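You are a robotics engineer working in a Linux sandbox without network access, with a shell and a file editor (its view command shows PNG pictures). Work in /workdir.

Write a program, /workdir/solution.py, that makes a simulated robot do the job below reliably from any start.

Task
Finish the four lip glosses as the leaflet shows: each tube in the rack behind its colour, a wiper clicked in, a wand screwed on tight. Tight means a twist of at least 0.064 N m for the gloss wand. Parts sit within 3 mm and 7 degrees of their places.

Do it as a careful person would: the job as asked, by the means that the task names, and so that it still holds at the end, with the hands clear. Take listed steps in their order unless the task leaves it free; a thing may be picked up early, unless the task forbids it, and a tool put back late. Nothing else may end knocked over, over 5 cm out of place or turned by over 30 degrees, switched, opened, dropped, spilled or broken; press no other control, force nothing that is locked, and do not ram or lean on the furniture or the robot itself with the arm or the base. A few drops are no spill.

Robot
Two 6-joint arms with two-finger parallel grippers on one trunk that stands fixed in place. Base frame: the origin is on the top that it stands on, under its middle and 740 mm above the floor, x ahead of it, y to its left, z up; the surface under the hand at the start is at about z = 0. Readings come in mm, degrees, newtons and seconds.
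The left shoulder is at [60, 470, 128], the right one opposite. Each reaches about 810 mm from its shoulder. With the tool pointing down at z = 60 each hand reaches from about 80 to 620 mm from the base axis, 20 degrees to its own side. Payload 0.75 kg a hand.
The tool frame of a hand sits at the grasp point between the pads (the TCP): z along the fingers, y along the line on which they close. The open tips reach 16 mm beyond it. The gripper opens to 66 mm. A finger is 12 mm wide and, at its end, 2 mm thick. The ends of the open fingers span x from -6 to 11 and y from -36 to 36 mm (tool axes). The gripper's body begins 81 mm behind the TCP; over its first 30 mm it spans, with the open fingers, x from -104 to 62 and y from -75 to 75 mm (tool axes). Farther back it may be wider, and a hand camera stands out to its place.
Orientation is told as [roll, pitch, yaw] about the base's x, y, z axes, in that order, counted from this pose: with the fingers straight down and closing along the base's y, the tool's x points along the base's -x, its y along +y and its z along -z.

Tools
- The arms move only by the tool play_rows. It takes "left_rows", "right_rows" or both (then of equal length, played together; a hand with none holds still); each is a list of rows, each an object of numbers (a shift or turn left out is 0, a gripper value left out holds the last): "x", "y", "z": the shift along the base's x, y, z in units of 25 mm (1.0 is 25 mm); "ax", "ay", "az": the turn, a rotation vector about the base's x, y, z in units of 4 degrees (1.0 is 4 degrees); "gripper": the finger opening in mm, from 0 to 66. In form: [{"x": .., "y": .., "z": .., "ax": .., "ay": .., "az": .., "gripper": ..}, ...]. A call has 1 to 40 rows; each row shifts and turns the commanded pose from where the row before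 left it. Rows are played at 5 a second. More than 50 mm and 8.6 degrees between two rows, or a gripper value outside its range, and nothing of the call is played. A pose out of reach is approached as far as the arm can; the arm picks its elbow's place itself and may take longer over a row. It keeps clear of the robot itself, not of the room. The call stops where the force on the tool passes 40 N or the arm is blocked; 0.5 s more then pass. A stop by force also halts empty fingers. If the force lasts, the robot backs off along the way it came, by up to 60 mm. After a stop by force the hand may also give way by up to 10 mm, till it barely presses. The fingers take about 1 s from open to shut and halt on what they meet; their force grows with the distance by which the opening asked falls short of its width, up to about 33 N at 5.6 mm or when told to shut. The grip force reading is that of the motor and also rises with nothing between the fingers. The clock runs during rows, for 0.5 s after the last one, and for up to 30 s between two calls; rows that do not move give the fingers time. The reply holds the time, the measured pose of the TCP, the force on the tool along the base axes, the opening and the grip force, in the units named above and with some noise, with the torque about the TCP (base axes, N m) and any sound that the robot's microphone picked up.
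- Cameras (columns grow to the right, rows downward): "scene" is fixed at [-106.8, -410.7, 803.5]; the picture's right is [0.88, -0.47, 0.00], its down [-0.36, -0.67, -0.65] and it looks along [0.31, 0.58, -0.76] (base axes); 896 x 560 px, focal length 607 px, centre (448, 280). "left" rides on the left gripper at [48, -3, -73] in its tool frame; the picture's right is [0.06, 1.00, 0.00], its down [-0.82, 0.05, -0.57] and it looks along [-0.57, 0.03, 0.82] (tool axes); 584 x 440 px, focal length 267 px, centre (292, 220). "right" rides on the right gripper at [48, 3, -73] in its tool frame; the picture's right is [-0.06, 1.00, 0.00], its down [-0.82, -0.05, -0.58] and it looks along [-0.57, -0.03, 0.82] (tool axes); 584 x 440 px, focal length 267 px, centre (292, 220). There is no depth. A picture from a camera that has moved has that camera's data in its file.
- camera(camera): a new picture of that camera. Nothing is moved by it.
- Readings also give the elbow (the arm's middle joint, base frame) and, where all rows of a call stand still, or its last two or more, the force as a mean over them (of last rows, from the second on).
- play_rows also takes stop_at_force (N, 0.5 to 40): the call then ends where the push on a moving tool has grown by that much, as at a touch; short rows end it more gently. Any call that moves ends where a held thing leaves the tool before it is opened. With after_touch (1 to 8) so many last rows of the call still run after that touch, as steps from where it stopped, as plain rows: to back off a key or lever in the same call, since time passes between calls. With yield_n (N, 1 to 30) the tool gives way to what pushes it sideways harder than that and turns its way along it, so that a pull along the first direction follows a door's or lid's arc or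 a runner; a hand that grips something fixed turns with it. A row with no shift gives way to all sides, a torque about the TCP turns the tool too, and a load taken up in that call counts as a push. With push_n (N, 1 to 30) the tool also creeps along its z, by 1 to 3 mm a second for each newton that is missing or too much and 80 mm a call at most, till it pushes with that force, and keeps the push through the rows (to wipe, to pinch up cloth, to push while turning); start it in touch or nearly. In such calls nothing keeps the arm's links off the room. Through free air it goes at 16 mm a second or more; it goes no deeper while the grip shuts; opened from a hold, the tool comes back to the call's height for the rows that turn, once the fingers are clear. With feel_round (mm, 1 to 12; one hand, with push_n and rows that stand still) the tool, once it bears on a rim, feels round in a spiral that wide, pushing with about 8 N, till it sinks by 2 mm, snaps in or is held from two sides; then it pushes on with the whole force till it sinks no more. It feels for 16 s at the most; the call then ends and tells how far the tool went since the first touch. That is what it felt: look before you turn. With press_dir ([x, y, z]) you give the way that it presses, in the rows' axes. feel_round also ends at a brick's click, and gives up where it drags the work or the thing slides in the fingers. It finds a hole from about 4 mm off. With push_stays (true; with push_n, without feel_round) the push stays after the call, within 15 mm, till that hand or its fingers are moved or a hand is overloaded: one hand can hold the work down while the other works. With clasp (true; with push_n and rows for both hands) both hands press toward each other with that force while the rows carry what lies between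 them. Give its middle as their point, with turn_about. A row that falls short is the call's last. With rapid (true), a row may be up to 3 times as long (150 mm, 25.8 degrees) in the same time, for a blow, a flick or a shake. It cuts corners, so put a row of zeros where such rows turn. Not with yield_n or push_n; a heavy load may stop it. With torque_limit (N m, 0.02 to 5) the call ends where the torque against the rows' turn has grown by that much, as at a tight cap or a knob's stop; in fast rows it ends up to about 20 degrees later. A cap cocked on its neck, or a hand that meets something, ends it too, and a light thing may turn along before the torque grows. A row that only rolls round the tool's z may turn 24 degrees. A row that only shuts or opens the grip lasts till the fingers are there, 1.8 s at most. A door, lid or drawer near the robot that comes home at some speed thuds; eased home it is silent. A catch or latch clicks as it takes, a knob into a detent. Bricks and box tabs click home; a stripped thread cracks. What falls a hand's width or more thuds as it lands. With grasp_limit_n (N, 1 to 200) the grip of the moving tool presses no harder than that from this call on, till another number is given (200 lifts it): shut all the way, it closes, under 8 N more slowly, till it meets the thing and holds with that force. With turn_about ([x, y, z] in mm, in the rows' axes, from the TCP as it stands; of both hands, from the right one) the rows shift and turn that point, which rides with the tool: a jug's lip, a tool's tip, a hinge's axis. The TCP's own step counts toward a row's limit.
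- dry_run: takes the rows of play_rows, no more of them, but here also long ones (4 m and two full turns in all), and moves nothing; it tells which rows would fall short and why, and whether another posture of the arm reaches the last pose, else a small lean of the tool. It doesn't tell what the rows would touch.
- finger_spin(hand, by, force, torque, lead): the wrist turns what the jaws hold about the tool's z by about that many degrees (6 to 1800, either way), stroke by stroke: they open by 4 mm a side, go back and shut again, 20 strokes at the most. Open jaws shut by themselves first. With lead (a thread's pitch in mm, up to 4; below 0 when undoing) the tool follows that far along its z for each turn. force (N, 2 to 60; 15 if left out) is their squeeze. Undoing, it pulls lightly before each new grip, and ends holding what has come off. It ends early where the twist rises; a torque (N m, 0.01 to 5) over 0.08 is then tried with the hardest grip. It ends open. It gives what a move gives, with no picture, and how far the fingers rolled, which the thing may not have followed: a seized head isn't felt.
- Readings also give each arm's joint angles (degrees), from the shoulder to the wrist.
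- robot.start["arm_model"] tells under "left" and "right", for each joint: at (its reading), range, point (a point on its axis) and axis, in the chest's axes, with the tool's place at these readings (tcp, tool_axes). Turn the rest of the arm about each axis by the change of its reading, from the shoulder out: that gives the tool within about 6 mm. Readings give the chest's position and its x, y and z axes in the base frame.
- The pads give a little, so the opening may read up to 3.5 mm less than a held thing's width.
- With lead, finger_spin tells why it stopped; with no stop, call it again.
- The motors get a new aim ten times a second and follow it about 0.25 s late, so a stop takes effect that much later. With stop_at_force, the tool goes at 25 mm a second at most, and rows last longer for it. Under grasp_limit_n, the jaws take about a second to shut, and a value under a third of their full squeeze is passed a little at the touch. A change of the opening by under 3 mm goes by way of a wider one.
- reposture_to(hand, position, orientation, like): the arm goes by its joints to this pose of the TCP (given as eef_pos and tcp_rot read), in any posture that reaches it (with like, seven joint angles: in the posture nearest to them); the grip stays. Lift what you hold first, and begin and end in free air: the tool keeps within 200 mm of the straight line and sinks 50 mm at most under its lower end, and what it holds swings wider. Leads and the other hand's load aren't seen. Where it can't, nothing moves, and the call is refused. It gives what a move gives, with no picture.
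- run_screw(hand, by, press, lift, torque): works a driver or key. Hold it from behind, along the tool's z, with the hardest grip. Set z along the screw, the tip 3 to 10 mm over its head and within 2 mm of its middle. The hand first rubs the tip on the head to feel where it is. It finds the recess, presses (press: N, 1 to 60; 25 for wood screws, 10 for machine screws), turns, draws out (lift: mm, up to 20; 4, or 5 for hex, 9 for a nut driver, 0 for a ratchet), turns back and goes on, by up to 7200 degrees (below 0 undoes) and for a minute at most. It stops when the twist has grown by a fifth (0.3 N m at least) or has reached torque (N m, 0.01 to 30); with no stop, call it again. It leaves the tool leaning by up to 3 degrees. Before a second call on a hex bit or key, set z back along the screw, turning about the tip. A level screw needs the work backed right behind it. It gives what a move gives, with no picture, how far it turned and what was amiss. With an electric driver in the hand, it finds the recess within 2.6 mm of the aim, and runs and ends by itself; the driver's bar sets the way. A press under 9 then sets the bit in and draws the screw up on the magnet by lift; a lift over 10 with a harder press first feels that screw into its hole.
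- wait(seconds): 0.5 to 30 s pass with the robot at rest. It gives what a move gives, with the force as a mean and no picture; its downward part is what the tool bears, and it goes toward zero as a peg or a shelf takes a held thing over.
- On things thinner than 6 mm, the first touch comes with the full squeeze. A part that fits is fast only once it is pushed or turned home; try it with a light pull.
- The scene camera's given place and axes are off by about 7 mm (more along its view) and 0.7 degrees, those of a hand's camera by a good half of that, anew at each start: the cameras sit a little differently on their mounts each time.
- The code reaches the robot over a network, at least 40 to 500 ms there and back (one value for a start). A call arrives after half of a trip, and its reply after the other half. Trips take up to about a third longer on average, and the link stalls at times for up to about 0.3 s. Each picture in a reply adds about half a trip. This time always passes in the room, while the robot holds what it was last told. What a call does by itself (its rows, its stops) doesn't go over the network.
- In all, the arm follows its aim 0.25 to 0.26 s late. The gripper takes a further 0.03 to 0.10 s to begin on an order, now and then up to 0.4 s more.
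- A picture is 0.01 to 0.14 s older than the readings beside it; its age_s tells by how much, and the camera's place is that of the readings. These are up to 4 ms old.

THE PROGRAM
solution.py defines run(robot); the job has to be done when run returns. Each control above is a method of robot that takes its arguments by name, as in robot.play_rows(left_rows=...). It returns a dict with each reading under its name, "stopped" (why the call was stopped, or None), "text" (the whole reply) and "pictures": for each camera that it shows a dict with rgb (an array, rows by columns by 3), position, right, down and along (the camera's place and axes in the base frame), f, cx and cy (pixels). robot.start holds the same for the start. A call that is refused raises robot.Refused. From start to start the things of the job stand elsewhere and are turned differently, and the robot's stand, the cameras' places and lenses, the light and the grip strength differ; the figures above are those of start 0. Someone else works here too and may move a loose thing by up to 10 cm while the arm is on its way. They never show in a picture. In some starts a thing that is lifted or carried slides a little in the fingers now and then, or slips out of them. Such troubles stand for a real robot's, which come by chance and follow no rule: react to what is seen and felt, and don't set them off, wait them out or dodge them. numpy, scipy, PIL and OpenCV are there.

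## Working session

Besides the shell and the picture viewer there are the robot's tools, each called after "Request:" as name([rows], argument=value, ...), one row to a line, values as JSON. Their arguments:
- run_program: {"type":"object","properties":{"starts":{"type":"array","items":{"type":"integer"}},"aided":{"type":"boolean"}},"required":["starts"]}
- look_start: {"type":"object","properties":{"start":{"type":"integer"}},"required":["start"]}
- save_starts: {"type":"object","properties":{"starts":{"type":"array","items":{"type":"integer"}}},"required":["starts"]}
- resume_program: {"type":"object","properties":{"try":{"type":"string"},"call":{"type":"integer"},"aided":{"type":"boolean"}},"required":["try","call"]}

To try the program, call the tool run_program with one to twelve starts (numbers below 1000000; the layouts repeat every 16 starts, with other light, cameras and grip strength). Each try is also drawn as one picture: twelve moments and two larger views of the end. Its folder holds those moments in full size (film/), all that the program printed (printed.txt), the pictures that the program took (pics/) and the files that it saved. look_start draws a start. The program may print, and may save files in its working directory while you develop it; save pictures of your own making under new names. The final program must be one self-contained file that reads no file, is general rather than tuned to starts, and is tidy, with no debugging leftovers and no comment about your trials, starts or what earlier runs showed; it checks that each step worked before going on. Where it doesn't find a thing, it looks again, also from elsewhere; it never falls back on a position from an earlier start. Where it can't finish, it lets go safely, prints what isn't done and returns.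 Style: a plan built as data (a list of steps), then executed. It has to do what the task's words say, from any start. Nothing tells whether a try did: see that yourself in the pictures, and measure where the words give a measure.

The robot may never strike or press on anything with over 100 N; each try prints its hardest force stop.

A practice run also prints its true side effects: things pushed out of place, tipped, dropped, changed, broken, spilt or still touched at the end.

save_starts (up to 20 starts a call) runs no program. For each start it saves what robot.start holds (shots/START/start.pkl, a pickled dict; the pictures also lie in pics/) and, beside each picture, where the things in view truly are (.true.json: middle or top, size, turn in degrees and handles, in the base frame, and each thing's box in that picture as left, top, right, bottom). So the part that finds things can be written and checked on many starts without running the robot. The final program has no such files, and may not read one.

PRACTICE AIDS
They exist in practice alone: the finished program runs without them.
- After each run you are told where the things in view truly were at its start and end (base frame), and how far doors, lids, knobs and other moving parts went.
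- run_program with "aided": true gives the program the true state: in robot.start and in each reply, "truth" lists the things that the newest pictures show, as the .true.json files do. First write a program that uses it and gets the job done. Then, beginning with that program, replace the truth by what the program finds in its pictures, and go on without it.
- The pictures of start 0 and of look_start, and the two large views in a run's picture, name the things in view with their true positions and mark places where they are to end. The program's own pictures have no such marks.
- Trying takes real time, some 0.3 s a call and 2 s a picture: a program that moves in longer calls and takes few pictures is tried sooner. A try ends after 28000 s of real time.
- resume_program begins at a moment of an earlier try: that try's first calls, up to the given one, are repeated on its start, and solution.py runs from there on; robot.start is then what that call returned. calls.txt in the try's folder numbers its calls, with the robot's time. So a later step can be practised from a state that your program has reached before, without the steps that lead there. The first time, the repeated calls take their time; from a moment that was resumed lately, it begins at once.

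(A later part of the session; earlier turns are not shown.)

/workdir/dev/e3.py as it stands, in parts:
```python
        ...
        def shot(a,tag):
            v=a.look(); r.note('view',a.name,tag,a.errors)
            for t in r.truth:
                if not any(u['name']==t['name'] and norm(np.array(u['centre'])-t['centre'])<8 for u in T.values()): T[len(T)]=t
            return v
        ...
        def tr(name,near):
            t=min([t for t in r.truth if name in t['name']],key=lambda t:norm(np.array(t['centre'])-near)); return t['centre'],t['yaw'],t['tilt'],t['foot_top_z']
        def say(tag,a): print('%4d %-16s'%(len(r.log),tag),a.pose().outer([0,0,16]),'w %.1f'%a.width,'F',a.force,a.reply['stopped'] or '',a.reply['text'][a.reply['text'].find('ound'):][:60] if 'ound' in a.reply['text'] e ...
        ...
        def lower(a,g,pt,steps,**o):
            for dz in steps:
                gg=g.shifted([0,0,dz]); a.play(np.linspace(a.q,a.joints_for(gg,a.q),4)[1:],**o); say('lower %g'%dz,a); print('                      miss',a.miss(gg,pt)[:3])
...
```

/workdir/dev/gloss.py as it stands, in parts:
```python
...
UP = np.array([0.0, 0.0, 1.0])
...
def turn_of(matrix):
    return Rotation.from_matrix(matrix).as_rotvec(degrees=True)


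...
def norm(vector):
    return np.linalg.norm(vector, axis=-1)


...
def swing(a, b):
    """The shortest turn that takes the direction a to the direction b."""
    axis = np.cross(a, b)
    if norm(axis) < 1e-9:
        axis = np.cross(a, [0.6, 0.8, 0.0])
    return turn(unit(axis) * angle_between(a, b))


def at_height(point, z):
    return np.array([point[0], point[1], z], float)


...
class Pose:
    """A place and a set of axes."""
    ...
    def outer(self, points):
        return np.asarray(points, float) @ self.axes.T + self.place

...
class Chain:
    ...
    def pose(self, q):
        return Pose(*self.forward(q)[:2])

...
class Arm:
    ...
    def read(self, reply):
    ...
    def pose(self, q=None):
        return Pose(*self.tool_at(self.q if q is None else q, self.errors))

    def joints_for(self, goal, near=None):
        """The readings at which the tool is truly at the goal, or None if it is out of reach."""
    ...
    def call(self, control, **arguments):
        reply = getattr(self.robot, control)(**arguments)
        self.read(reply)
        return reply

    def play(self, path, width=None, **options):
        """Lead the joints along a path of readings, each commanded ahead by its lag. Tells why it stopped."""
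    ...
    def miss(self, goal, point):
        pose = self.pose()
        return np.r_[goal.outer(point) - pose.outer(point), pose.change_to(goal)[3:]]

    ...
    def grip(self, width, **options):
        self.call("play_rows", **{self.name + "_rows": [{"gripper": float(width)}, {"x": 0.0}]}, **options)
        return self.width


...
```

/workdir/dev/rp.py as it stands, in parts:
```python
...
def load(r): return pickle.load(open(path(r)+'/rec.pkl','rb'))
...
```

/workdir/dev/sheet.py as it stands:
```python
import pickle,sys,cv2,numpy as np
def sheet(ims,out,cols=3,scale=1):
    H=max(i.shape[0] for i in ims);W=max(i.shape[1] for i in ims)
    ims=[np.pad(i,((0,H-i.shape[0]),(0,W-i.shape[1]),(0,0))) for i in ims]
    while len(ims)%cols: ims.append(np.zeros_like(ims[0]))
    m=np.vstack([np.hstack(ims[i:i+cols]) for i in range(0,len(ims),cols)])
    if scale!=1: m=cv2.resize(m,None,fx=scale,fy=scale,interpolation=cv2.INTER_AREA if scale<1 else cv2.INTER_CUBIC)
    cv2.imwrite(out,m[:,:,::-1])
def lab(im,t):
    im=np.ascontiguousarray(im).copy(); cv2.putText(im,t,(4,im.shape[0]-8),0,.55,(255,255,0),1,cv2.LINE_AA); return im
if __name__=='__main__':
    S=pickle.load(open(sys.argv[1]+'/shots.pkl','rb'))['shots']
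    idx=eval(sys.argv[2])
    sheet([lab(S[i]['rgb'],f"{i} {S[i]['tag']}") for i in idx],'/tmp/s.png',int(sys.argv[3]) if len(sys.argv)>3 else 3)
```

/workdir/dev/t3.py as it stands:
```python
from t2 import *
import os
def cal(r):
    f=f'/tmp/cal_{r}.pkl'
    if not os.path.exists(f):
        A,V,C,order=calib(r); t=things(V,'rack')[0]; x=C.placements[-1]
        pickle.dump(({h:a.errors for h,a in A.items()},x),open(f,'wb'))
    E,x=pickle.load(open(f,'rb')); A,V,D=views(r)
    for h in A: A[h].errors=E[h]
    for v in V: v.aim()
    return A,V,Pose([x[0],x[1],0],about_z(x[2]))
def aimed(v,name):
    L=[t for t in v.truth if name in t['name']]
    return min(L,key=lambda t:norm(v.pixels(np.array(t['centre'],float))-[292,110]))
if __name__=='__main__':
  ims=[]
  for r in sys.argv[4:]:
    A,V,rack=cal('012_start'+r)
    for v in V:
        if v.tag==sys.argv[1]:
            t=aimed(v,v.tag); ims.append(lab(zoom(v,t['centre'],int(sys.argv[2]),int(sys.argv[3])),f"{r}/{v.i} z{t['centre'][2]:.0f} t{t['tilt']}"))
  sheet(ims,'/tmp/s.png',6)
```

```bash
cd /workdir/dev; cat build.py rec.py e3.py rp.py vw.py
```

```text
import glob,sys
def source():
    return '\n\n'.join(open(f).read() for f in sorted(glob.glob('/workdir/src/*.py')))
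if __name__=='__main__':
    s=source(); open('/workdir/dev/gloss.py','w').write(s)
    if len(sys.argv)>1:
        t='' if sys.argv[1]=='final' else '\n\n'+open('/workdir/dev/rec.py').read()+'\n\n'+open(sys.argv[1]).read()
        open('/workdir/solution.py','w').write(s+t)
    compile(s,'gloss','exec'); print(len(s.split('\n')),'lines')
import pickle as _pk, time as _tm, traceback as _tb
np.set_printoptions(precision=2,suppress=True,linewidth=190)
class Rec:
    def __init__(s,robot):
        s._r=robot; s.start=robot.start; s.Refused=robot.Refused; s.log=[]; s.notes=[]; s.truth=robot.start.get('truth'); s.t0=_tm.time(); s.time=0
        s.start=dict(robot.start); s.start.pop('truth',None)
    def __getattr__(s,name):
        def f(**k):
            r=getattr(s._r,name)(**k); d=dict(r)
            if 'time_s' in d: s.time=d['time_s']
            if d.get('truth'): s.truth=d['truth']
            if d.get('pictures'):
                d['pictures']={c:{**p,'rgb':cv2.imencode('.png',np.ascontiguousarray(p['rgb']),[cv2.IMWRITE_PNG_COMPRESSION,1])[1]} for c,p in d['pictures'].items()}
            s.log.append((name,k,d)); r=dict(r); r.pop('truth',None); return r
        return f
    def note(s,*a): s.notes.append((len(s.log),)+a)
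    def save(s):
        _pk.dump(dict(start=s._r.start,log=s.log,notes=s.notes),open('rec.pkl','wb')); print('real %.0f cpu %.0f robot %.0f calls %d'%(_tm.time()-s.t0,_tm.process_time(),s.time,len(s.log)))
NECK=[(ring(8.2,0),light),(ring(5.4,0),dark)]
WIP=[(ring(7.35,0,-3),white),(ring(5.4,0),dark)]
CAP=[(ring(11.5,-1.3,-36),copper)]
def aimat(c,f,l,d,off=13):
    ax=hand_axes(f,l); ray=ax@[-np.sin(np.radians(off)),0,np.cos(np.radians(off))]
    return Pose(c-d*ray-ax@[48,0,-73],ax)
def run(robot):
    r=Rec(robot)
    try:
        A={h:Arm(r,h) for h in('left','right')}; L,R=A.values(); C=Calibration([L,R]); S={}; T={}
        def shot(a,tag):
            v=a.look(); r.note('view',a.name,tag,a.errors)
            for t in r.truth:
                if not any(u['name']==t['name'] and norm(np.array(u['centre'])-t['centre'])<8 for u in T.values()): T[len(T)]=t
            return v
        def rack(v):
            v.aim(); f=find_rack(v,S.get('order'))
            if f:
                pose,S['order'],model,px=f; C.see(v,'rack',pose,model,px); v.aim(); S['rack']=lay_flat(model,v.hit(px,27))[0]
            return f
        def tr(name,near):
            t=min([t for t in r.truth if name in t['name']],key=lambda t:norm(np.array(t['centre'])-near)); return t['centre'],t['yaw'],t['tilt'],t['foot_top_z']
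        def say(tag,a): print('%4d %-16s'%(len(r.log),tag),a.pose().outer([0,0,16]),'w %.1f'%a.width,'F',a.force,a.reply['stopped'] or '',a.reply['text'][a.reply['text'].find('ound'):][:60] if 'ound' in a.reply['text'] else '')
        def travel(a,g,z=150,width=None):
            p=a.pose()
            if p.place[2]<z: a.go(Pose(at_height(p.place,z),p.axes))
            a.go(Pose(at_height(g.place,max(z,g.place[2])),g.axes),width=width)
            if g.place[2]<z: a.go(g)
        park=lambda a:Pose([250,a.side*420,280],hand_axes(0))
        for a in A.values(): a.go(Pose(at_height(a.pose().place,270)+[-30,a.side*40,0],hand_axes(0)))
        for a in A.values(): a.go(park(a))
        for a in A.values():
            vs=[]
            for p,l in(((330,300,250),-20),((230,130,250),-15),((280,110,250),-8)):
                a.go(Pose(np.array(p)*[1,a.side,1],hand_axes(0,l))); vs.append(shot(a,'survey'))
            C.see_fingers(vs)
            for v in vs: rack(v)
            c=at_height(S['rack'].place,27); hd=heading(c-a.shoulder)
            for df,l,d in((0,10,230),(-60,0,250),(60,15,250),(100,0,270),(0,-20,260)):
                for dl in(0,10,20,30):
                    g=aimat(c,hd+a.side*df,l+dl,d)
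                    if a.joints_for(g) is not None and g.place[0]<380: a.go(g); rack(shot(a,'rack')); break
            a.go(park(a))
        k=min(range(4),key=lambda k:max(norm(S['rack'].outer(POCKETS[k])-a.shoulder) for a in A.values())); col=S['order'][k]; print(col,S['rack'].outer(POCKETS[k]))
        def seek(v,shape,c,z):
            res=[fit([v],shape,Pose(at_height(c,z)+[dx,dy,0]),[4,4,0,0,0,0],(8,5,3,2)) for dx in(-8,-4,0,4,8) for dy in(-4,0,4)]
            p,s=max(res,key=lambda x:x[1]); print('      seek',p.place,'%.2f'%s); return p.place
        def inhand(a,shape,H,tag):
            v=shot(a,tag); p,s=fit([v],shape,v.tool@H,[2,1,2,0,4,0],(8,5,3,2)); H2=v.tool.inverse()@p
            print('      inhand',H.place,'->',H2.place,turn_of(H.axes.T@H2.axes),'%.2f'%s); return v,H2
        def lower(a,g,pt,steps,**o):
            for dz in steps:
                gg=g.shifted([0,0,dz]); a.play(np.linspace(a.q,a.joints_for(gg,a.q),4)[1:],**o); say('lower %g'%dz,a); print('                      miss',a.miss(gg,pt)[:3])
        # tube
        t=[t for t in T.values() if t['name'].startswith(col)][0]; a=L
        f=wrap(t['yaw']+90,90); c=at_height(t['centre'],64)
        travel(a,Pose(c+[0,0,55],hand_axes(f)),width=40); c=seek(shot(a,'tube'),NECK,c,64)
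        ax=hand_axes(f); g=Pose(c+[0,0,-28]-ax@[3.5,0,16],ax)
        a.settle(g.shifted([0,0,34]),across=1,height=2); a.go(g,step=12); a.settle(g,across=.8,height=1); say('at tube',a); a.grip(0); say('gripped',a); C.touched()
        H=a.pose().inverse()@Pose(c,about_z(f)); H.place[1]=0; v,H=inhand(a,NECK,H,'held0')
        a.go(a.pose().shifted([0,0,20]),step=10); a.go(a.pose().shifted([0,0,70])); v,H=inhand(a,NECK,H,'held1'); print(tr(col,a.pose().place))
        ry=heading(S['rack'].axes[:,0]); hd=heading(S['rack'].outer(POCKETS[k])-a.shoulder); f=hd+wrap(ry-hd,90)
        goal=lambda dz:Pose(S['rack'].outer(POCKETS[k])+[0,0,59+dz],about_z(f))@H.inverse()
        travel(a,goal(50)); v,H=inhand(a,NECK,H,'held2'); print('      rack',bool(rack(v)))
        a.go(goal(20)); v,H=inhand(a,NECK,H,'held3'); print('      rack',bool(rack(v)))
        pt=H.outer([0,0,-59]); print('settle',a.settle(goal(3),pt,.7,1)); say('over pocket',a)
        lower(a,goal(0),pt,(-6,-18,-24,-28)); shot(a,'in'); print(tr(col,a.pose().place)); a.grip(34); say('open',a); C.touched()
        a.go(a.pose().shifted([0,0,60])); v=shot(a,'placed'); print(tr(col,a.pose().place),tr('rack',a.pose().place)); rack(v)
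        top=tr(col,a.pose().place)[3][1]; n=seek(v,NECK,S['rack'].outer(POCKETS[k]),top); print('neck - pocket',n-S['rack'].outer(POCKETS[k]))
        # wiper
        t=[t for t in T.values() if 'wiper' in t['name'] and t['centre'][2]==21][0]; c=at_height(t['centre'],27); f=-5; ax=hand_axes(f)
        travel(a,Pose(c+[0,0,60],ax),width=28); c=seek(shot(a,'wiper'),WIP,c,27)
        g=Pose(c+[0,0,-3.5]-ax@[3.5,0,16],ax); a.settle(g.shifted([0,0,12]),across=1,height=2); a.settle(g,across=.7,height=.6); say('at wiper',a); a.grip(0,grasp_limit_n=12); say('gripped',a)
        H=a.pose().inverse()@Pose(c,about_z(f)); H.place[1]=0; v,H=inhand(a,WIP,H,'held0')
        a.go(a.pose().shifted([0,0,15]),step=8); say('lifted',a); a.go(a.pose().shifted([0,0,70])); v,H=inhand(a,WIP,H,'held1'); print(tr('wiper',a.pose().place))
        f=hd; goal=lambda dz:Pose(n+[0,0,12+dz],about_z(f))@H.inverse()
        travel(a,goal(30)); v,H=inhand(a,WIP,H,'held2'); rack(v); n=seek(v,NECK,n,top)
        pt=H.outer([0,0,-12]); print('settle',a.settle(goal(8),pt,1,1.5,3)); v,H=inhand(a,WIP,H,'held3'); print('settle',a.settle(goal(1),pt,.5,.7,3)); say('over neck',a)
        lower(a,goal(0),pt,(-2,-5,-8)); v,H=inhand(a,WIP,H,'held4'); print(tr('wiper',a.pose().place)); a.grip(24); say('open',a); C.touched()
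        a.go(a.pose().shifted([0,0,25])); v=shot(a,'dropped'); print(tr('wiper',a.pose().place))
        ax=hand_axes(f); a.grip(9); g=Pose(n+[0,0,16]-ax@[3.5,0,16],ax); a.settle(g,(0,0,16),.8,1.5); say('over',a)
        for i in range(5):
            a.call('play_rows',left_rows=[{'z':-.16}]*2+[{'x':0}]*2); say('press',a); print('                     ',a.reply.get('left_mean force'),[k for k in a.reply if 'ound' in k])
        print(a.reply['text']); a.lead=np.zeros(6); shot(a,'pressed'); print(tr('wiper',a.pose().place))
        a.call('play_rows',left_rows=[{'z':1}]*3); say('up',a); a.grip(40); shot(a,'pressed'); print(tr('wiper',a.pose().place),tr('rack',n))
        travel(a,park(a))
        # wand
        a=R; t=[t for t in T.values() if t['name']=='gloss wand' and t['centre'][2]==52][0]; c=at_height(t['centre'],91); f=0; ax=hand_axes(f)
        travel(a,Pose(c+[0,0,55],ax),width=40); c=seek(shot(a,'wand'),CAP,c,91)
        g=Pose(c+[0,0,-24]-ax@[0,0,16],ax); a.settle(g.shifted([0,0,30]),across=1,height=2); a.go(g,step=12); a.settle(g,across=.7,height=1); say('at wand',a); a.grip(0); say('gripped',a)
        H=a.pose().inverse()@Pose(c,about_z(f)); H.place[1]=0; v,H=inhand(a,CAP,H,'held0')
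        a.go(a.pose().shifted([0,0,55]),step=8); say('lifted',a); v,H=inhand(a,CAP,H,'held1'); print(tr('gloss wand',a.pose().place))
        f=heading(n-a.shoulder); top=top+3; n=at_height(n,top); goal=lambda dz:Pose(n+[0,0,78+dz],about_z(f))@H.inverse()
        travel(a,goal(30),180); v,H=inhand(a,CAP,H,'held2'); rack(v); n=seek(v,WIP,n,top)
        pt=H.outer([0,0,-78]); print('settle',a.settle(goal(4),pt,.7,1.5)); say('over',a); shot(a,'over')
        lower(a,goal(0),pt,(-6,-14,-25,-38,-44,-50,-54)); shot(a,'in'); print(tr('gloss wand',n+[0,0,-10]),tr('rack',n))
        for i in range(2):
            a.call('finger_spin',hand='right',by=720,force=15,lead=2.5,torque=.075); say('spin',a); print(a.reply['text'][:500]); shot(a,'spun'); print(tr('gloss wand',n+[0,0,-10]),tr('rack',n),tr(col,n))
        a.lead=np.zeros(6); a.go(a.pose().shifted([0,0,60])); shot(a,'done')
    except Exception: _tb.print_exc()
    finally:
        r.save()
import pickle,glob,sys
import gloss
from gloss import *
from sheet import sheet,lab
np.set_printoptions(precision=2,suppress=True,linewidth=190)
def path(r): return r if '/' in r else '/workdir/runs/'+r
def load(r): return pickle.load(open(path(r)+'/rec.pkl','rb'))
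def decode(d):
    d=dict(d); d['pictures']={c:{**p,'rgb':cv2.imdecode(p['rgb'],1)} for c,p in d['pictures'].items()}; return d
class Fake:
    def __init__(s,D): s.start=D['start']; s.next=None
    def camera(s,camera): return s.next
def views(r):
    D=load(r); F=Fake(D); A={h:Arm(F,h) for h in('left','right')}; V=[]; tags={n[0]:n[3] for n in D['notes'] if n[1]=='view'}
    for i,(name,k,d) in enumerate(D['log']):
        if name=='camera':
            F.next=decode(d); v=A[k['camera']].look(); v.tag=tags.get(i+1,''); v.truth=d.get('truth',[]); v.i=i; V.append(v)
        elif 'left_eef_pos' in d:
            for a in A.values(): a.read(d)
    return A,V,D
def u8(v): return np.clip(v.rgb*1.15,0,255).astype('u1')
def zoom(v,P,k=4,w=70,dots=(),raw=False):
    c=v.pixels(np.array(P,float)); x,y=(c-w).round().astype(int)
    im=cv2.warpAffine(u8(v),np.array([[k,0,-x*k+(k-1)/2],[0,k,-y*k+(k-1)/2]],float),(2*w*k,2*w*k),flags=cv2.INTER_CUBIC)
    for px,col in dots:
        for u in np.atleast_2d(px):
            q=((u-[x,y])*k+(k-1)/2)
            if np.abs(q).max()<5000: cv2.circle(im,tuple(q.round().astype(int).tolist()),1,col,-1)
    return im
def outl(v,shape,pose): return np.vstack([v.pixels(v.outline(pose.outer(s[0]))[0]) for s in shape])
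def things(V,name):
    T=[]
    for v in V:
        for t in v.truth:
            if name in t['name'] and not any(norm(np.array(u['centre'])-t['centre'])<8 for u in T): T.append(t)
    return T
def tpose(t): return Pose([t['centre'][0],t['centre'][1],0],about_z(t['yaw']))
from rp import *
def views2(r):
    A,V,D=views(r); E={n[0]-1:n[4] for n in D['notes'] if n[1]=='view'}
    for v in V:
        if v.i in E: v.arm.errors=E[v.i]
        v.aim(); v.aim=lambda:None
    return A,V,D
if __name__=='__main__':
    A,V,D=views2(sys.argv[1]); a,b=int(sys.argv[2]),int(sys.argv[3])
    x0,x1,y0,y1=(eval(sys.argv[4]) if len(sys.argv)>4 else (140,440,0,300))
    sheet([lab(u8(v)[y0:y1,x0:x1],f'{v.i+1} {v.tag}') for v in V if a<=v.i+1<=b],'/tmp/s.png',int(sys.argv[5]) if len(sys.argv)>5 else 6,float(sys.argv[6]) if len(sys.argv)>6 else 1)
```

View /workdir/start0/pics/000_scene.png

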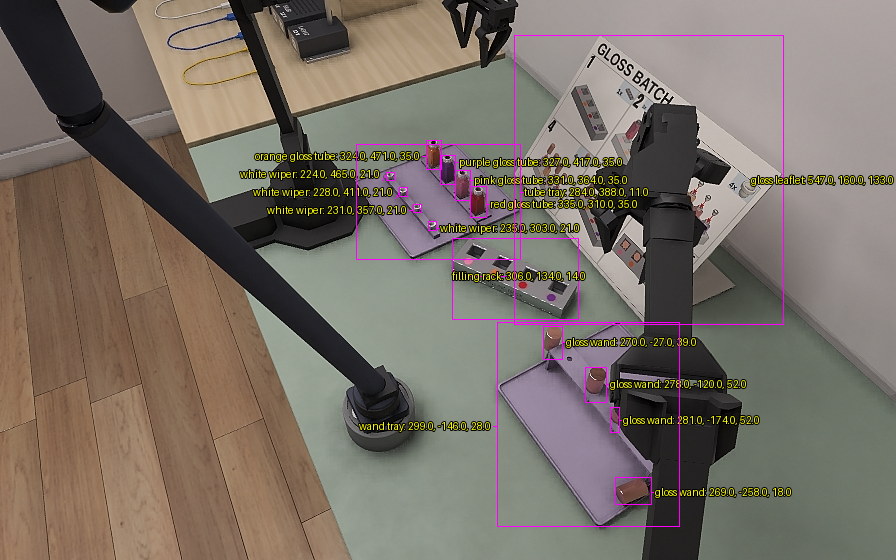

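```bash
cd /workdir/dev; cat sheet.py t4.py; cat ../runs/014_start11/printed.txt | tail -60; python - <<'E'
import json
print(json.dumps(json.load(open('/workdir/shots/0/pics/000_scene.true.json')))[:3000])
E
ls ../shots ../shots/0 ../shots/0/pics
```

```text
import pickle,sys,cv2,numpy as np
def sheet(ims,out,cols=3,scale=1):
    H=max(i.shape[0] for i in ims);W=max(i.shape[1] for i in ims)
    ims=[np.pad(i,((0,H-i.shape[0]),(0,W-i.shape[1]),(0,0))) for i in ims]
    while len(ims)%cols: ims.append(np.zeros_like(ims[0]))
    m=np.vstack([np.hstack(ims[i:i+cols]) for i in range(0,len(ims),cols)])
    if scale!=1: m=cv2.resize(m,None,fx=scale,fy=scale,interpolation=cv2.INTER_AREA if scale<1 else cv2.INTER_CUBIC)
    cv2.imwrite(out,m[:,:,::-1])
def lab(im,t):
    im=np.ascontiguousarray(im).copy(); cv2.putText(im,t,(4,im.shape[0]-8),0,.55,(255,255,0),1,cv2.LINE_AA); return im
if __name__=='__main__':
    S=pickle.load(open(sys.argv[1]+'/shots.pkl','rb'))['shots']
    idx=eval(sys.argv[2])
    sheet([lab(S[i]['rgb'],f"{i} {S[i]['tag']}") for i in idx],'/tmp/s.png',int(sys.argv[3]) if len(sys.argv)>3 else 3)
from t3 import *
def tw(v,V,rack,t):  # truth -> calibrated frame
    return (rack@tpose(things(V,'rack')[0]).inverse()).outer(np.array(t['centre'],float))
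def groups(r,tag):
    A,V,rack=cal('012_start'+r); G={}
    for v in V:
        if v.tag==tag: t=aimed(v,tag); G.setdefault(tuple(t['centre']),(t,tw(v,V,rack,t),[]))[2].append(v)
    return list(G.values())
def offsets(vs,shape,pose):
    out=[]
    for v in vs:
        p,px,n,_=v.trace(shape,pose,2); d=((px-v.pixels(pose.outer(p)))*n).sum(1)*v.camera.inner(pose.outer(p))[:,2]/v.focal; out.append(np.c_[np.hypot(p[:,0],p[:,1]),p[:,2],d])
    return np.vstack(out)
def best(vs,shape,c,half,tilt,spread):
    R=[]
    for az in (range(0,360,30) if tilt>30 else [0]):
        ax=about_z(az)@turn([0,tilt if tilt>30 else 0,0])
        for d in ((0,0,0),(3,0,0),(-3,0,0),(0,3,0),(0,-3,0)): R.append(fit(vs,shape,Pose(c+d+ax[:,2]*half,ax),spread,(8,6,4,3,2,2)))
    return max(R,key=lambda x:x[1])
if __name__=='__main__':
  ims=[];O=[]
  if sys.argv[1]=='wiper':
    shape=[(ring(7.25,0,-3),white),(np.vstack([ring(4.9,-3,-9.5),ring(3.3,-12)]),white),(ring(5.4,0),dark)]; half=6; z=(5,28); runs='1 7 12 11 0 2'
  elif sys.argv[1]=='gloss wand':
    shape=[(ring(11.5,0,-36),copper)]; half=39; z=(2,75); runs='0 1 2 4 7 14 12'
  else:
    shape=[(ring(8.2,0),light),(ring(5.4,0),dark)]; half=29.5; z=(3,48); runs='0 1 2 4 7 14 12 11'
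  for r in runs.split():
    for t,c,vs in groups(r,sys.argv[1]):
        p,s=best(vs,shape,c,half,t['tilt'],[4,4,4,15,15,0]); o=offsets(vs,shape,p); O.append(o)
        print(r,t['centre'],t['tilt'],len(vs),'%.2f'%s,'top',p.place,'off',p.outer([0,0,-half])-c,'tilt %.1f'%angle_between(p.axis,UP))
        for v in vs[:2]: ims.append(lab(zoom(v,p.outer([0,0,-half*.4]),*z,dots=[(outl(v,shape,p),(0,255,0))]),f'{r}/{v.i}'))
  O=np.vstack(O)
  for k in sorted(set(map(tuple,np.c_[O[:,0].round(0),(O[:,1]/1.5).round()*1.5]))):
    m=(O[:,0].round(0)==k[0])&((O[:,1]/1.5).round()*1.5==k[1])
    if m.sum()>25: print(np.array(k),m.sum(),'%.2f +- %.2f'%(np.median(O[m,2]),O[m,2].std()))
  sheet(ims[:24],'/tmp/s.png',6)
 147 lower -6         [253.96 -11.91 121.26] w 21.8 F [0.5 1.3 3.4]  
                      miss [-0.31 -3.52 -7.12]
 148 lower -14        [253.14 -14.52 106.75] w 21.8 F [0.4 1.4 3.4]  
                      miss [ 0.87 -0.06 -0.6 ]
 149 lower -25        [254.34 -15.57  94.3 ] w 21.8 F [0.3 0.2 2.4]  
                      miss [-0.43  1.44  0.86]
 150 lower -38        [254.55 -14.21  81.79] w 21.8 F [1.7 3.5 2.4]  
                      miss [-0.65 -0.23  0.37]
 151 lower -44        [254.02 -15.42  76.09] w 21.8 F [1.9 2.  3.8]  
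                      miss [-0.12  0.98  0.06]
 152 lower -50        [253.75 -14.75  71.57] w 21.8 F [-2.3 -5.5  4. ]  
                      miss [ 0.27  0.35 -1.42]
 153 lower -54        [254.17 -13.61  71.48] w 21.8 F [ 2.4  5.5 13.1]  
                      miss [-0.32 -1.22 -5.33]
([254.0, -13.0, 57.0], 157.0, 1, [18.0, 96.0]) ([274.0, 5.0, 14.0], 63.0, 0, [0.0, 27.0])
 155 spin             [253.54 -15.78  74.07] w 35.1 F [-1.1 -2.5 -0.4] the twist at the wrist rose to the torque asked for 
time_s: 233.8
left_eef_pos: [249.5, 419.0, 292.6]
left_tcp_rot: [-0.8, -1.4, -0.4]
left_contact_force: [0.7, -1.0, 0.3]
left_mean force: [0.64, -0.2, -0.16]
left_ft_torque: [-0.03, 0.03, 0.03]
left_width: 39.9
left_finger_force: 0.0
left_joint angles: [14.6, -30.2, 0.0, 105.7, 0.4, 103.0, 14.2]
left_elbow: [-36.5, 494.4, 417.5]
right_eef_pos: [251.8, -15.8, 92.0]
right_tcp_rot: [-0.2, 2.7, 6.8]
right_contact_force: [-1.1, -2.5, -0.4]
right_mean force: [-1.96, -3.85, -0.69]
right_ft_torque: [0.09
([254.0, -14.0, 57.0], 122.0, 0, [18.0, 96.0]) ([274.0, 6.0, 14.0], 63.0, 0, [0.0, 27.0]) ([254.0, -14.0, 35.0], -120.0, 0, [5.0, 64.0])
 157 spin             [253.59 -14.27  52.84] w 65.5 F [-1.  -1.4  1.1]  
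time_s: 308.3
left_eef_pos: [249.4, 419.1, 292.9]
left_tcp_rot: [-0.8, -1.5, -0.4]
left_contact_force: [0.4, 0.2, 0.6]
left_mean force: [0.18, -0.32, 0.06]
left_ft_torque: [0.01, -0.01, -0.02]
left_width: 39.9
left_finger_force: 0.0
left_joint angles: [14.6, -30.3, 0.0, 105.7, 0.4, 103.0, 14.2]
left_elbow: [-35.9, 494.5, 416.9]
right_eef_pos: [252.4, -13.8, 70.9]
right_tcp_rot: [-3.4, -3.1, -110.3]
right_contact_force: [-1.0, -1.4, 1.1]
right_mean force: [-0.7, -1.34, 1.06]
right_ft_torque: [-0.
([254.0, -13.0, 56.0], 37.0, 0, [17.0, 95.0]) ([274.0, 6.0, 14.0], 63.0, 0, [0.0, 27.0]) ([254.0, -13.0, 35.0], -114.0, 0, [5.0, 64.0])
Traceback (most recent call last):
  File "solution.py", line 810, in run
    a.lead=np.zeros(6); a.go(a.pose().shifted([0,0,60])); shot(a,'done')
                        ~~~~^^^^^^^^^^^^^^^^^^^^^^^^^^^^
  File "solution.py", line 288, in go
    stopped = self.play(self.line(goal, step), **options)
                        ~~~~~~~~~^^^^^^^^^^^^
  File "solution.py", line 275, in line
    raise Trouble(f"the {self.name} arm does not reach {goal.place.round()}")
<run_path>.Trouble: the right arm does not reach [254. -14. 129.]
real 370 cpu 12 robot 308 calls 158
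{"time_s": 0.0, "things": [{"name": "filling rack", "centre": [306.0, 134.0, 14.0], "size": [208.0, 62.0, 27.0], "yaw": -59.0, "tilt": 0, "foot_top_z": [0.0, 27.0], "box": [452, 238, 578, 319]}, {"name": "pink gloss tube", "centre": [331.0, 364.0, 35.0], "size": [22.0, 22.0, 59.0], "yaw": -86.0, "tilt": 0, "foot_top_z": [5.0, 64.0], "box": [455, 170, 470, 200]}, {"name": "orange gloss tube", "centre": [324.0, 471.0, 35.0], "size": [22.0, 22.0, 59.0], "yaw": -86.0, "tilt": 0, "foot_top_z": [5.0, 64.0], "box": [426, 140, 441, 169]}, {"name": "red gloss tube", "centre": [335.0, 310.0, 35.0], "size": [22.0, 22.0, 59.0], "yaw": -86.0, "tilt": 0, "foot_top_z": [5.0, 64.0], "box": [470, 186, 486, 217]}, {"name": "purple gloss tube", "centre": [327.0, 417.0, 35.0], "size": [22.0, 22.0, 59.0], "yaw": -86.0, "tilt": 0, "foot_top_z": [5.0, 64.0], "box": [440, 155, 455, 184]}, {"name": "white wiper", "centre": [224.0, 465.0, 21.0], "size": [14.0, 14.0, 12.0], "yaw": 94.0, "tilt": 0, "foot_top_z": [15.0, 27.0], "box": [386, 172, 394, 180]}, {"name": "gloss wand", "centre": [270.0, -27.0, 39.0], "size": [23.0, 23.0, 78.0], "yaw": 114.0, "tilt": 3, "foot_top_z": [-1.0, 79.0], "box": [543, 326, 562, 359]}, {"name": "white wiper", "centre": [228.0, 411.0, 21.0], "size": [14.0, 14.0, 12.0], "yaw": 94.0, "tilt": 0, "foot_top_z": [15.0, 27.0], "box": [399, 187, 407, 196]}, {"name": "gloss wand", "centre": [278.0, -120.0, 52.0], "size": [23.0, 23.0, 78.0], "yaw": 93.0, "tilt": 0, "foot_top_z": [13.0, 91.0], "box": [585, 367, 606, 402]}, {"name": "white wiper", "centre": [231.0, 357.0, 21.0], "size": [14.0, 14.0, 12.0], "yaw": 94.0, "tilt": 0, "foot_top_z": [15.0, 27.0], "box": [413, 204, 421, 212]}, {"name": "gloss wand", "centre": [281.0, -174.0, 52.0], "size": [23.0, 23.0, 78.0], "yaw": 93.0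, "tilt": 0, "foot_top_z": [13.0, 91.0], "box": [610, 407, 619, 432]}, {"name": "white wiper", "centre": [235.0, 303.0, 21.0], "size": [14.0, 14.0, 12.0], "yaw": 94.0, "tilt": 0, "foot_top_z": [15.0, 27.0], "box": [428, 221, 436, 230]}, {"name": "gloss wand", "centre": [269.0, -258.0, 18.0], "size": [23.0, 23.0, 78.0], "yaw": -99.0, "tilt": 92, "foot_top_z": [0.0, 35.0], "box": [615, 477, 651, 504]}, {"name": "wand tray", "centre": [299.0, -146.0, 28.0], "size": [240.0, 240.0, 55.0], "yaw": -87.0, "tilt": 0, "foot_top_z": [0.0, 55.0], "box": [497, 322, 679, 526]}, {"name": "tube tray", "centre": [284.0, 388.0, 11.0], "size": [240.0, 240.0, 22.0], "yaw": -86.0, "tilt": 0, "foot_top_z": [0.0, 22.0], "box": [356, 144, 520, 259]}, {"name": "gloss leaflet", "centre": [547.0, 160.0, 133.0], "size": [420.0, 193.0, 265.0], "yaw": -91.0, "tilt": 0, "foot_top_z": [0.0, 265.0], "box": [514, 35, 783, 324]}]}
../shots:
0
1
10
11
12
13
14
15
2
3
4
5
6
7
8
9

../shots/0:
pics
start.pkl

../shots/0/pics:
000_left.json
000_left.png
000_left.true.json
000_right.json
000_right.png
000_right.true.json
000_scene.json
000_scene.png
000_scene.true.json
```

```bash
cd /workdir/dev; python - <<'E'
s=open('e3.py').read()
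a=s.index("        lower(a,goal(0),pt,(-6,-14,-25,-38,-44,-50,-54))"); b=s.index("    except Exception")
new='''        lower(a,goal(0),pt,(-6,-14,-25,-38,-44,-48)); shot(a,'in'); print(tr('gloss wand',n+[0,0,-10]),tr('rack',n))
        import os; mode=(int(os.getcwd().split('start')[-1])//16)%3
        sg=np.sign(a.chain.axes[5]@a.chain.tool.axis); print('mode',mode,'sense',sg,a.q)
        def st(tag):
            rep=a.reply; tq=np.array(rep['right_ft_torque'])@a.reading.axis; shot(a,tag); w=tr('gloss wand',n+[0,0,-10]); t=tr(col,n); k=tr('rack',n)
            print('%-12s q6 %6.1f tip'%(tag,a.q[5]),a.pose().outer([0,0,16]).round(1),'w %.1f T %.2f Fz %.0f'%(a.width,tq,a.force[2]),'cap',w[1],w[2],w[3][1],'tube',t[1],'rack',k[0][:2],k[1],rep.get('heard') or '',(rep['stopped'] or '')[:30])
        def roll(by,step=8,**o):
            q=a.q.copy(); q[5]+=sg*by; return a.play(np.linspace(a.q,q,int(abs(by)/step)+2)[1:],**o)
        def regrip(top,limit):
            a.grip(31,grasp_limit_n=200); roll(-150-sg*a.q[5]); p=a.pose(); ax=swing(p.axis,-UP)@p.axes
            g=Pose(at_height(n,top-20)-ax@[0,0,16],ax)
            for i in range(3):
                if norm(a.miss(g,(0,0,16))[:3])<1: break
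                a.play([a.joints_for(g,a.q)])
            a.grip(0,grasp_limit_n=limit); st('grip %g'%limit)
        cap=lambda:tr('gloss wand',n+[0,0,-10])
        if mode==0:
            for i in range(4):
                regrip(cap()[3][1],6)
                for j in range(3): roll(100); st('roll')
            for lim in (9,12,16,22,33):
                regrip(cap()[3][1],lim)
                for j in range(2): roll(25,3); st('roll')
        if mode==1:
            for i in range(5):
                regrip(cap()[3][1],200); done=False
                for j in range(3):
                    s_=roll(100,torque_limit=0.06); st('roll')
                    if s_: done=True; break
                if done and cap()[3][1]<93: break
            for lim in (0.04,0.06,0.09,0.12,0.2):
                regrip(cap()[3][1],200); roll(30,1.5,torque_limit=lim); st('lim %g'%lim)
        if mode==2:
            regrip(cap()[3][1],15); a.grip(31,grasp_limit_n=200); roll(150)
            for tq in (0.08,0.08,0.1,0.15):
                a.call('finger_spin',hand='right',by=900,force=15,lead=2.5,torque=tq); print(a.reply.get('fingers rolled'),a.reply.get('strokes'),a.reply['time_s']); a.lead=np.zeros(6); st('spin %g'%tq)
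        a.grip(35,grasp_limit_n=200); a.call('play_rows',right_rows=[{'z':1}]*3); shot(a,'done')
'''
s=s[:a]+new+s[b:]
s=s.replace("a.grip(9);","a.grip(6);")
s=s.replace("def say(tag,a): print(","def say(tag,a): a.reply.get('heard') and print(tag,a.reply['heard'])\n        def say2(tag,a): print(")
s=s.replace("; print('                      miss',a.miss(gg,pt)[:3])","").replace("; print('                     ',a.reply.get('left_mean force'),[k for k in a.reply if 'ound' in k])","").replace("print(a.reply['text']); ","")
s=s.replace("print('      inhand',H.place,'->',H2.place,turn_of(H.axes.T@H2.axes),'%.2f'%s); return v,H2","return v,H").replace("print('      seek',p.place,'%.2f'%s); ","")
open('e5.py','w').write(s)
E
python build.py e5.py
```

```text
690 lines
```

Request:
run_program(starts=[11,27,43], aided=true)

```text
start 11: the program ran to its end; ended at 384 s after 257 calls; force stops 0; side effects: none; picture: runs/016_start11/film.png
truly, at the start (base frame, mm): filling rack middle [273.0, 6.0, 14.0], turned 63.0 degrees; pink gloss tube middle [350.0, 240.0, 35.0], turned -86.0 degrees; orange gloss tube middle [343.0, 348.0, 35.0], turned -86.0 degrees; red gloss tube middle [353.0, 186.0, 35.0], turned -86.0 degrees; purple gloss tube middle [346.0, 294.0, 35.0], turned -86.0 degrees; white wiper middle [226.0, 360.0, 11.0], turned -135.0 degrees; gloss wand middle [275.0, -164.0, 52.0], turned 90.0 degrees; white wiper middle [247.0, 288.0, 21.0], turned 94.0 degrees; gloss wand middle [275.0, -218.0, 52.0], turned 90.0 degrees; white wiper middle [250.0, 234.0, 21.0], turned 94.0 degrees; gloss wand middle [275.0, -272.0, 52.0], turned 90.0 degrees; white wiper middle [253.0, 180.0, 21.0], turned 94.0 degrees; gloss wand middle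 [223.0, -376.0, 12.0], turned -77.0 degrees; tube tray middle [303.0, 264.0, 11.0], turned -86.0 degrees; wand tray middle [295.0, -245.0, 28.0], turned -90.0 degrees; gloss leaflet middle [562.0, 21.0, 133.0], turned -89.0 degrees
truly, at the end (base frame, mm): filling rack middle [281.0, 39.0, 14.0], turned 61.0 degrees; pink gloss tube middle [350.0, 241.0, 35.0], turned -86.0 degrees; orange gloss tube middle [260.0, 20.0, 35.0], turned -119.0 degrees; red gloss tube middle [353.0, 187.0, 35.0], turned -86.0 degrees; purple gloss tube middle [346.0, 294.0, 35.0], turned -86.0 degrees; white wiper middle [226.0, 360.0, 11.0], turned -135.0 degrees; gloss wand middle [260.0, 20.0, 52.0], turned 159.0 degrees; white wiper middle [260.0, 20.0, 62.0], turned 9.0 degrees; gloss wand middle [275.0, -218.0, 52.0], turned 90.0 degrees; white wiper middle [250.0, 234.0, 21.0], turned 94.0 degrees; gloss wand middle [275.0, -272.0, 52.0], turned 90.0 degrees; white wiper middle [254.0, 180.0, 21.0], turned 94.0 degrees; gloss wand middle [223.0, -376.0, 12.0], turned -77.0 degrees; wand tray middle [295.0, -245.0, 28.0], turned -90.0 degrees; tube tray middle [303.0, 265.0, 11.0], turned -86.0 degrees; gloss leaflet middle [562.0, 21.0, 133.0], turned -89.0 degrees
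 tip [244.6 -10.4  75.6] w 0.1 T 0.06 Fz 1 cap 166.0 6 97.0 tube -118.0 rack [274.0, 5.0] 63.0  stopped in row 10 (right hand)
grip 6       q6 -152.3 tip [255.3 -15.6  77.2] w 22.5 T -0.03 Fz -0 cap 166.0 0 93.0 tube -117.0 rack [274.0, 5.0] 63.0  
roll         q6  -51.2 tip [256.2 -18.3  82.2] w 22.5 T -0.12 Fz -1 cap 163.0 0 95.0 tube -121.0 rack [274.0, 5.0] 63.0  
roll         q6   49.5 tip [249.  -15.7  82.6] w 15.2 T -0.13 Fz -0 cap 160.0 6 94.0 tube -117.0 rack [274.0, 5.0] 63.0  
roll         q6   75.4 tip [246.3 -11.3  83.7] w 1.9 T 0.10 Fz 3 cap 160.0 6 94.0 tube -117.0 rack [274.0, 5.0] 63.0  stopped in row 5 (right hand):
grip 9       q6 -151.4 tip [256.7 -15.8  73.2] w 0.0 T 0.02 Fz -3 cap 160.0 9 96.0 tube -118.0 rack [275.0, 16.0] 62.0  
roll         q6 -125.7 tip [258.5 -17.3  73.7] w 0.0 T -0.06 Fz -2 cap 160.0 7 95.0 tube -118.0 rack [276.0, 16.0] 62.0  
roll         q6 -100.3 tip [255.2 -16.9  74.2] w 0.0 T -0.12 Fz 1 cap 160.0 8 95.0 tube -118.0 rack [276.0, 16.0] 62.0  
grip 12      q6 -150.7 tip [256.  -12.6  77.1] w 0.2 T -0.03 Fz -2 cap 159.0 0 91.0 tube -119.0 rack [279.0, 31.0] 61.0  
roll         q6 -125.0 tip [255.6 -14.   75.8] w 0.2 T -0.06 Fz -0 cap 159.0 0 91.0 tube -119.0 rack [279.0, 31.0] 61.0  
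roll         q6  -99.8 tip [256.5 -16.3  77. ] w 0.2 T -0.07 Fz -3 cap 159.0 0 91.0 tube -119.0 rack [279.0, 31.0] 61.0  
grip 16      q6 -150.3 tip [233.7 -11.2  55.3] w 0.0 T -0.04 Fz 3 cap 159.0 0 91.0 tube -119.0 rack [279.0, 31.0] 61.0  
roll         q6 -125.5 tip [235.4 -13.2  54.1] w 0.0 T -0.08 Fz -0 cap 159.0 0 91.0 tube -119.0 rack [279.0, 31.0] 61.0  
roll         q6  -99.6 tip [234.3 -11.5  54. ] w 0.0 T -0.07 Fz -1 cap 159.0 4 93.0 tube -119.0 rack [279.0, 31.0] 61.0  
grip 22      q6 -153.1 tip [253.8 -15.5  72.9] w 0.0 T 0.09 Fz 1 cap 159.0 4 93.0 tube -119.0 rack [279.0, 31.0] 61.0  
roll         q6 -127.7 tip [256.7 -16.6  72.9] w 0.0 T -0.07 Fz -1 cap 159.0 0 91.0 tube -119.0 rack [279.0, 31.0] 61.0  
roll         q6 -102.2 tip [257.4 -18.8  73.6] w 0.0 T -0.05 Fz -2 cap 159.0 0 91.0 tube -119.0 rack [279.0, 31.0] 61.0  
grip 33      q6 -149.8 tip [237.5  -8.4  62.2] w 0.0 T -0.07 Fz 3 cap 159.0 0 91.0 tube -119.0 rack [279.0, 32.0] 61.0  
roll         q6 -124.5 tip [237.5  -9.7  60.6] w 0.0 T -0.07 Fz 0 cap 159.0 1 92.0 tube -119.0 rack [279.0, 32.0] 61.0  
roll         q6  -99.4 tip [237.2  -9.9  60.5] w 0.0 T -0.08 Fz 2 cap 159.0 2 92.0 tube -119.0 rack [279.0, 32.0] 61.0  
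real 663 cpu 16 robot 384 calls 257

start 27: the program ran to its end; ended at 381 s after 233 calls; force stops 1, the hardest at 40 N; side effects: none; picture: runs/016_start27/film.png
truly, at the start (base frame, mm): filling rack middle [273.0, 6.0, 14.0], turned 63.0 degrees; pink gloss tube middle [350.0, 240.0, 35.0], turned -86.0 degrees; orange gloss tube middle [343.0, 348.0, 35.0], turned -86.0 degrees; red gloss tube middle [353.0, 186.0, 35.0], turned -86.0 degrees; purple gloss tube middle [346.0, 294.0, 35.0], turned -86.0 degrees; gloss wand middle [275.0, -164.0, 52.0], turned 90.0 degrees; white wiper middle [247.0, 288.0, 21.0], turned 94.0 degrees; gloss wand middle [275.0, -218.0, 52.0], turned 90.0 degrees; white wiper middle [250.0, 234.0, 21.0], turned 94.0 degrees; gloss wand middle [275.0, -272.0, 52.0], turned 90.0 degrees; white wiper middle [253.0, 180.0, 21.0], turned 94.0 degrees; gloss wand middle [223.0, -376.0, 12.0], turned -77.0 degrees; wand tray middle [295.0, -245.0, 28.0], turned -90.0 degrees; tube tray middle [303.0, 264.0, 11.0], turned -86.0 degrees; gloss leaflet middle [562.0, 21.0, 133.0], turned -89.0 degrees
truly, at the end (base frame, mm): filling rack middle [274.0, 5.0, 14.0], turned 63.0 degrees; pink gloss tube middle [350.0, 240.0, 35.0], turned -86.0 degrees; orange gloss tube middle [254.0, -14.0, 35.0], turned -120.0 degrees; red gloss tube middle [353.0, 186.0, 35.0], turned -86.0 degrees; purple gloss tube middle [346.0, 294.0, 35.0], turned -86.0 degrees; gloss wand middle [254.0, -14.0, 52.0], turned 154.0 degrees; white wiper middle [254.0, -14.0, 62.0], turned 26.0 degrees; gloss wand middle [275.0, -218.0, 52.0], turned 90.0 degrees; white wiper middle [250.0, 234.0, 21.0], turned 94.0 degrees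; gloss wand middle [275.0, -272.0, 52.0], turned 90.0 degrees; white wiper middle [253.0, 180.0, 21.0], turned 94.0 degrees; gloss wand middle [223.0, -376.0, 12.0], turned -77.0 degrees; wand tray middle [295.0, -245.0, 28.0], turned -90.0 degrees; gloss leaflet middle [562.0, 21.0, 133.0], turned -89.0 degrees; tube tray middle [303.0, 264.0, 11.0], turned -86.0 degrees
  86.3] w 21.3 T -0.02 Fz 1 cap -142.0 0 94.0 tube -117.0 rack [274.0, 5.0] 63.0  
roll         q6  -50.5 tip [254.4 -14.2  91. ] w 21.3 T -0.09 Fz -4 cap 118.0 2 99.0 tube -119.0 rack [274.0, 5.0] 63.0  
roll         q6   49.9 tip [251.7 -11.8  90.2] w 21.3 T -0.07 Fz -0 cap 19.0 4 99.0 tube -117.0 rack [274.0, 5.0] 63.0  
roll         q6  150.0 tip [252.6 -12.1  90.4] w 21.3 T -0.12 Fz -2 cap -82.0 3 99.0 tube -117.0 rack [274.0, 5.0] 63.0  
grip 200     q6 -151.3 tip [255.2 -14.6  79.5] w 21.6 T -0.08 Fz 0 cap -82.0 0 92.0 tube -117.0 rack [274.0, 5.0] 63.0  
roll         q6  -50.8 tip [254.6 -13.8  81.1] w 21.6 T -0.11 Fz 0 cap 179.0 2 94.0 tube -119.0 rack [274.0, 5.0] 63.0  
roll         q6  -22.4 tip [253.8 -13.5  81.1] w 21.8 T 0.09 Fz 0 cap 158.0 2 94.0 tube -117.0 rack [274.0, 5.0] 63.0  stopped in row 5 (right hand):
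grip 200     q6 -151.3 tip [254.4 -14.3  75.6] w 21.7 T 0.07 Fz -0 cap 157.0 1 92.0 tube -117.0 rack [274.0, 5.0] 63.0  
roll         q6 -146.2 tip [255.3 -14.6  75.4] w 21.6 T 0.06 Fz 1 cap 160.0 0 91.0 tube -115.0 rack [274.0, 5.0] 63.0  stopped in row 3 (right hand):
grip 200     q6 -150.2 tip [254.5 -15.1  69.4] w 21.4 T 0.06 Fz 1 cap 160.0 0 91.0 tube -115.0 rack [274.0, 5.0] 63.0  
lim 0.04     q6 -146.1 tip [254.8 -14.6  69.2] w 21.3 T 0.06 Fz 2 cap 155.0 0 91.0 tube -119.0 rack [274.0, 5.0] 63.0  stopped in row 4 (right hand):
grip 200     q6 -149.8 tip [255.7 -15.2  69.5] w 21.4 T -0.06 Fz -0 cap 155.0 1 92.0 tube -119.0 rack [274.0, 5.0] 63.0  
lim 0.06     q6 -147.2 tip [254.9 -15.1  69.6] w 21.4 T 0.04 Fz 2 cap 154.0 0 92.0 tube -120.0 rack [274.0, 5.0] 63.0  stopped in row 4 (right hand):
grip 200     q6 -150.2 tip [255.8 -14.   72.9] w 21.4 T -0.06 Fz 0 cap 154.0 0 91.0 tube -120.0 rack [274.0, 5.0] 63.0  
lim 0.09     q6 -148.6 tip [255.6 -13.9  72.9] w 21.7 T 0.12 Fz 1 cap 154.0 0 91.0 tube -120.0 rack [274.0, 5.0] 63.0  stopped in row 3 (right hand):
grip 200     q6 -150.0 tip [254.8 -14.3  71.2] w 21.5 T 0.00 Fz 4 cap 154.0 0 91.0 tube -120.0 rack [274.0, 5.0] 63.0  
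lim 0.12     q6 -148.5 tip [254.8 -14.5  71.2] w 21.5 T 0.10 Fz 2 cap 154.0 0 91.0 tube -120.0 rack [274.0, 5.0] 63.0  stopped in row 4 (right hand):
grip 200     q6 -150.0 tip [255.3 -14.4  71.2] w 21.6 T 0.09 Fz 1 cap 154.0 0 91.0 tube -120.0 rack [274.0, 5.0] 63.0  
lim 0.2      q6 -148.4 tip [255.1 -14.6  71.3] w 21.6 T 0.03 Fz 2 cap 154.0 0 91.0 tube -121.0 rack [274.0, 5.0] 63.0  stopped in row 4 (right hand):
real 615 cpu 15 robot 381 calls 233

start 43: the program ran to its end; ended at 420 s after 164 calls; force stops 0; side effects: none; picture: runs/016_start43/film.png
truly, at the start (base frame, mm): filling rack middle [273.0, 5.0, 14.0], turned 63.0 degrees; pink gloss tube middle [350.0, 240.0, 35.0], turned -86.0 degrees; orange gloss tube middle [343.0, 348.0, 35.0], turned -86.0 degrees; red gloss tube middle [353.0, 186.0, 35.0], turned -86.0 degrees; purple gloss tube middle [347.0, 294.0, 35.0], turned -86.0 degrees; white wiper middle [226.0, 360.0, 11.0], turned -135.0 degrees; gloss wand middle [275.0, -164.0, 52.0], turned 90.0 degrees; white wiper middle [247.0, 288.0, 21.0], turned 94.0 degrees; gloss wand middle [275.0, -218.0, 52.0], turned 90.0 degrees; white wiper middle [250.0, 234.0, 21.0], turned 94.0 degrees; gloss wand middle [275.0, -272.0, 52.0], turned 90.0 degrees; white wiper middle [254.0, 180.0, 21.0], turned 94.0 degrees; gloss wand middle [223.0, -376.0, 12.0], turned -77.0 degrees; wand tray middle [295.0, -245.0, 28.0], turned -90.0 degrees; gloss leaflet middle [562.0, 20.0, 133.0], turned -89.0 degrees; tube tray middle [303.0, 264.0, 11.0], turned -86.0 degrees
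truly, at the end (base frame, mm): filling rack middle [274.0, 5.0, 14.0], turned 63.0 degrees; pink gloss tube middle [350.0, 240.0, 35.0], turned -86.0 degrees; orange gloss tube middle [253.0, -14.0, 35.0], turned -118.0 degrees; red gloss tube middle [353.0, 187.0, 35.0], turned -86.0 degrees; purple gloss tube middle [347.0, 294.0, 35.0], turned -86.0 degrees; white wiper middle [226.0, 360.0, 11.0], turned -135.0 degrees; gloss wand middle [253.0, -14.0, 55.0], turned -156.0 degrees; white wiper middle [253.0, -14.0, 62.0], turned 25.0 degrees; gloss wand middle [275.0, -218.0, 52.0], turned 90.0 degrees; white wiper middle [250.0, 234.0, 21.0], turned 94.0 degrees; gloss wand middle [275.0, -272.0, 52.0], turned 90.0 degrees; white wiper middle [254.0, 180.0, 21.0], turned 94.0 degrees; gloss wand middle [223.0, -376.0, 12.0], turned -77.0 degrees; wand tray middle [295.0, -245.0, 28.0], turned -90.0 degrees; gloss leaflet middle [562.0, 20.0, 133.0], turned -89.0 degrees; tube tray middle [303.0, 265.0, 11.0], turned -86.0 degrees
orange [253.83 -13.65  27.  ]
([342.0, 349.0, 121.0], -86.0, 0, [91.0, 150.0])
      rack True
      rack False
settle 0.44942142972444205
([254.0, -14.0, 34.0], -118.0, 0, [5.0, 64.0])
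([254.0, -14.0, 35.0], -117.0, 0, [5.0, 64.0]) ([273.0, 5.0, 14.0], 63.0, 0, [0.0, 27.0])
neck - pocket [ 0.25 -0.21 37.  ]
([248.0, 288.0, 107.0], 93.0, 0, [101.0, 113.0])
settle 0.3551389137181881
settle 3.228687643094424
([254.0, -15.0, 63.0], 30.0, 0, [57.0, 69.0])
([254.0, -14.0, 63.0], 26.0, 0, [57.0, 69.0])
press snap
([254.0, -16.0, 62.0], 26.0, 0, [56.0, 68.0])
([254.0, -14.0, 62.0], 26.0, 0, [56.0, 68.0]) ([274.0, 5.0, 14.0], 63.0, 0, [0.0, 27.0])
([274.0, -161.0, 106.0], 90.0, 0, [67.0, 145.0])
settle 0.7216156114381131
([254.0, -14.0, 59.0], 157.0, 0, [20.0, 98.0]) ([274.0, 5.0, 14.0], 63.0, 0, [0.0, 27.0])
mode 2 sense 1.0 [66.14 30.03 72.51  2.15 77.8  -0.26]
grip 15      q6 -149.5 tip [254.  -13.9  78. ] w 21.9 T -0.02 Fz 1 cap 156.0 0 97.0 tube -117.0 rack [274.0, 5.0] 63.0  
152.0 5 313.4
spin 0.08    q6  175.4 tip [255.6 -12.   66.5] w 65.9 T 0.05 Fz 3 cap 7.0 0 95.0 tube -117.0 rack [274.0, 5.0] 63.0  
15.0 3 347.8
spin 0.08    q6  175.3 tip [255.5 -11.   65.8] w 22.0 T 0.02 Fz 4 cap -5.0 1 95.0 tube -119.0 rack [274.0, 5.0] 63.0  the arm has no room for the st
22.0 3 378.8
spin 0.1     q6  175.1 tip [253.5 -13.1  65.1] w 22.6 T -0.10 Fz 1 cap -25.0 1 95.0 tube -119.0 rack [274.0, 5.0] 63.0  the arm has no room for the st
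133.0 4 416.6
spin 0.15    q6  175.1 tip [254.6 -13.6  65.1] w 22.4 T -0.09 Fz 1 cap -156.0 1 94.0 tube -118.0 rack [274.0, 5.0] 63.0  the arm has no room for the st
real 613 cpu 13 robot 419 calls 164
```

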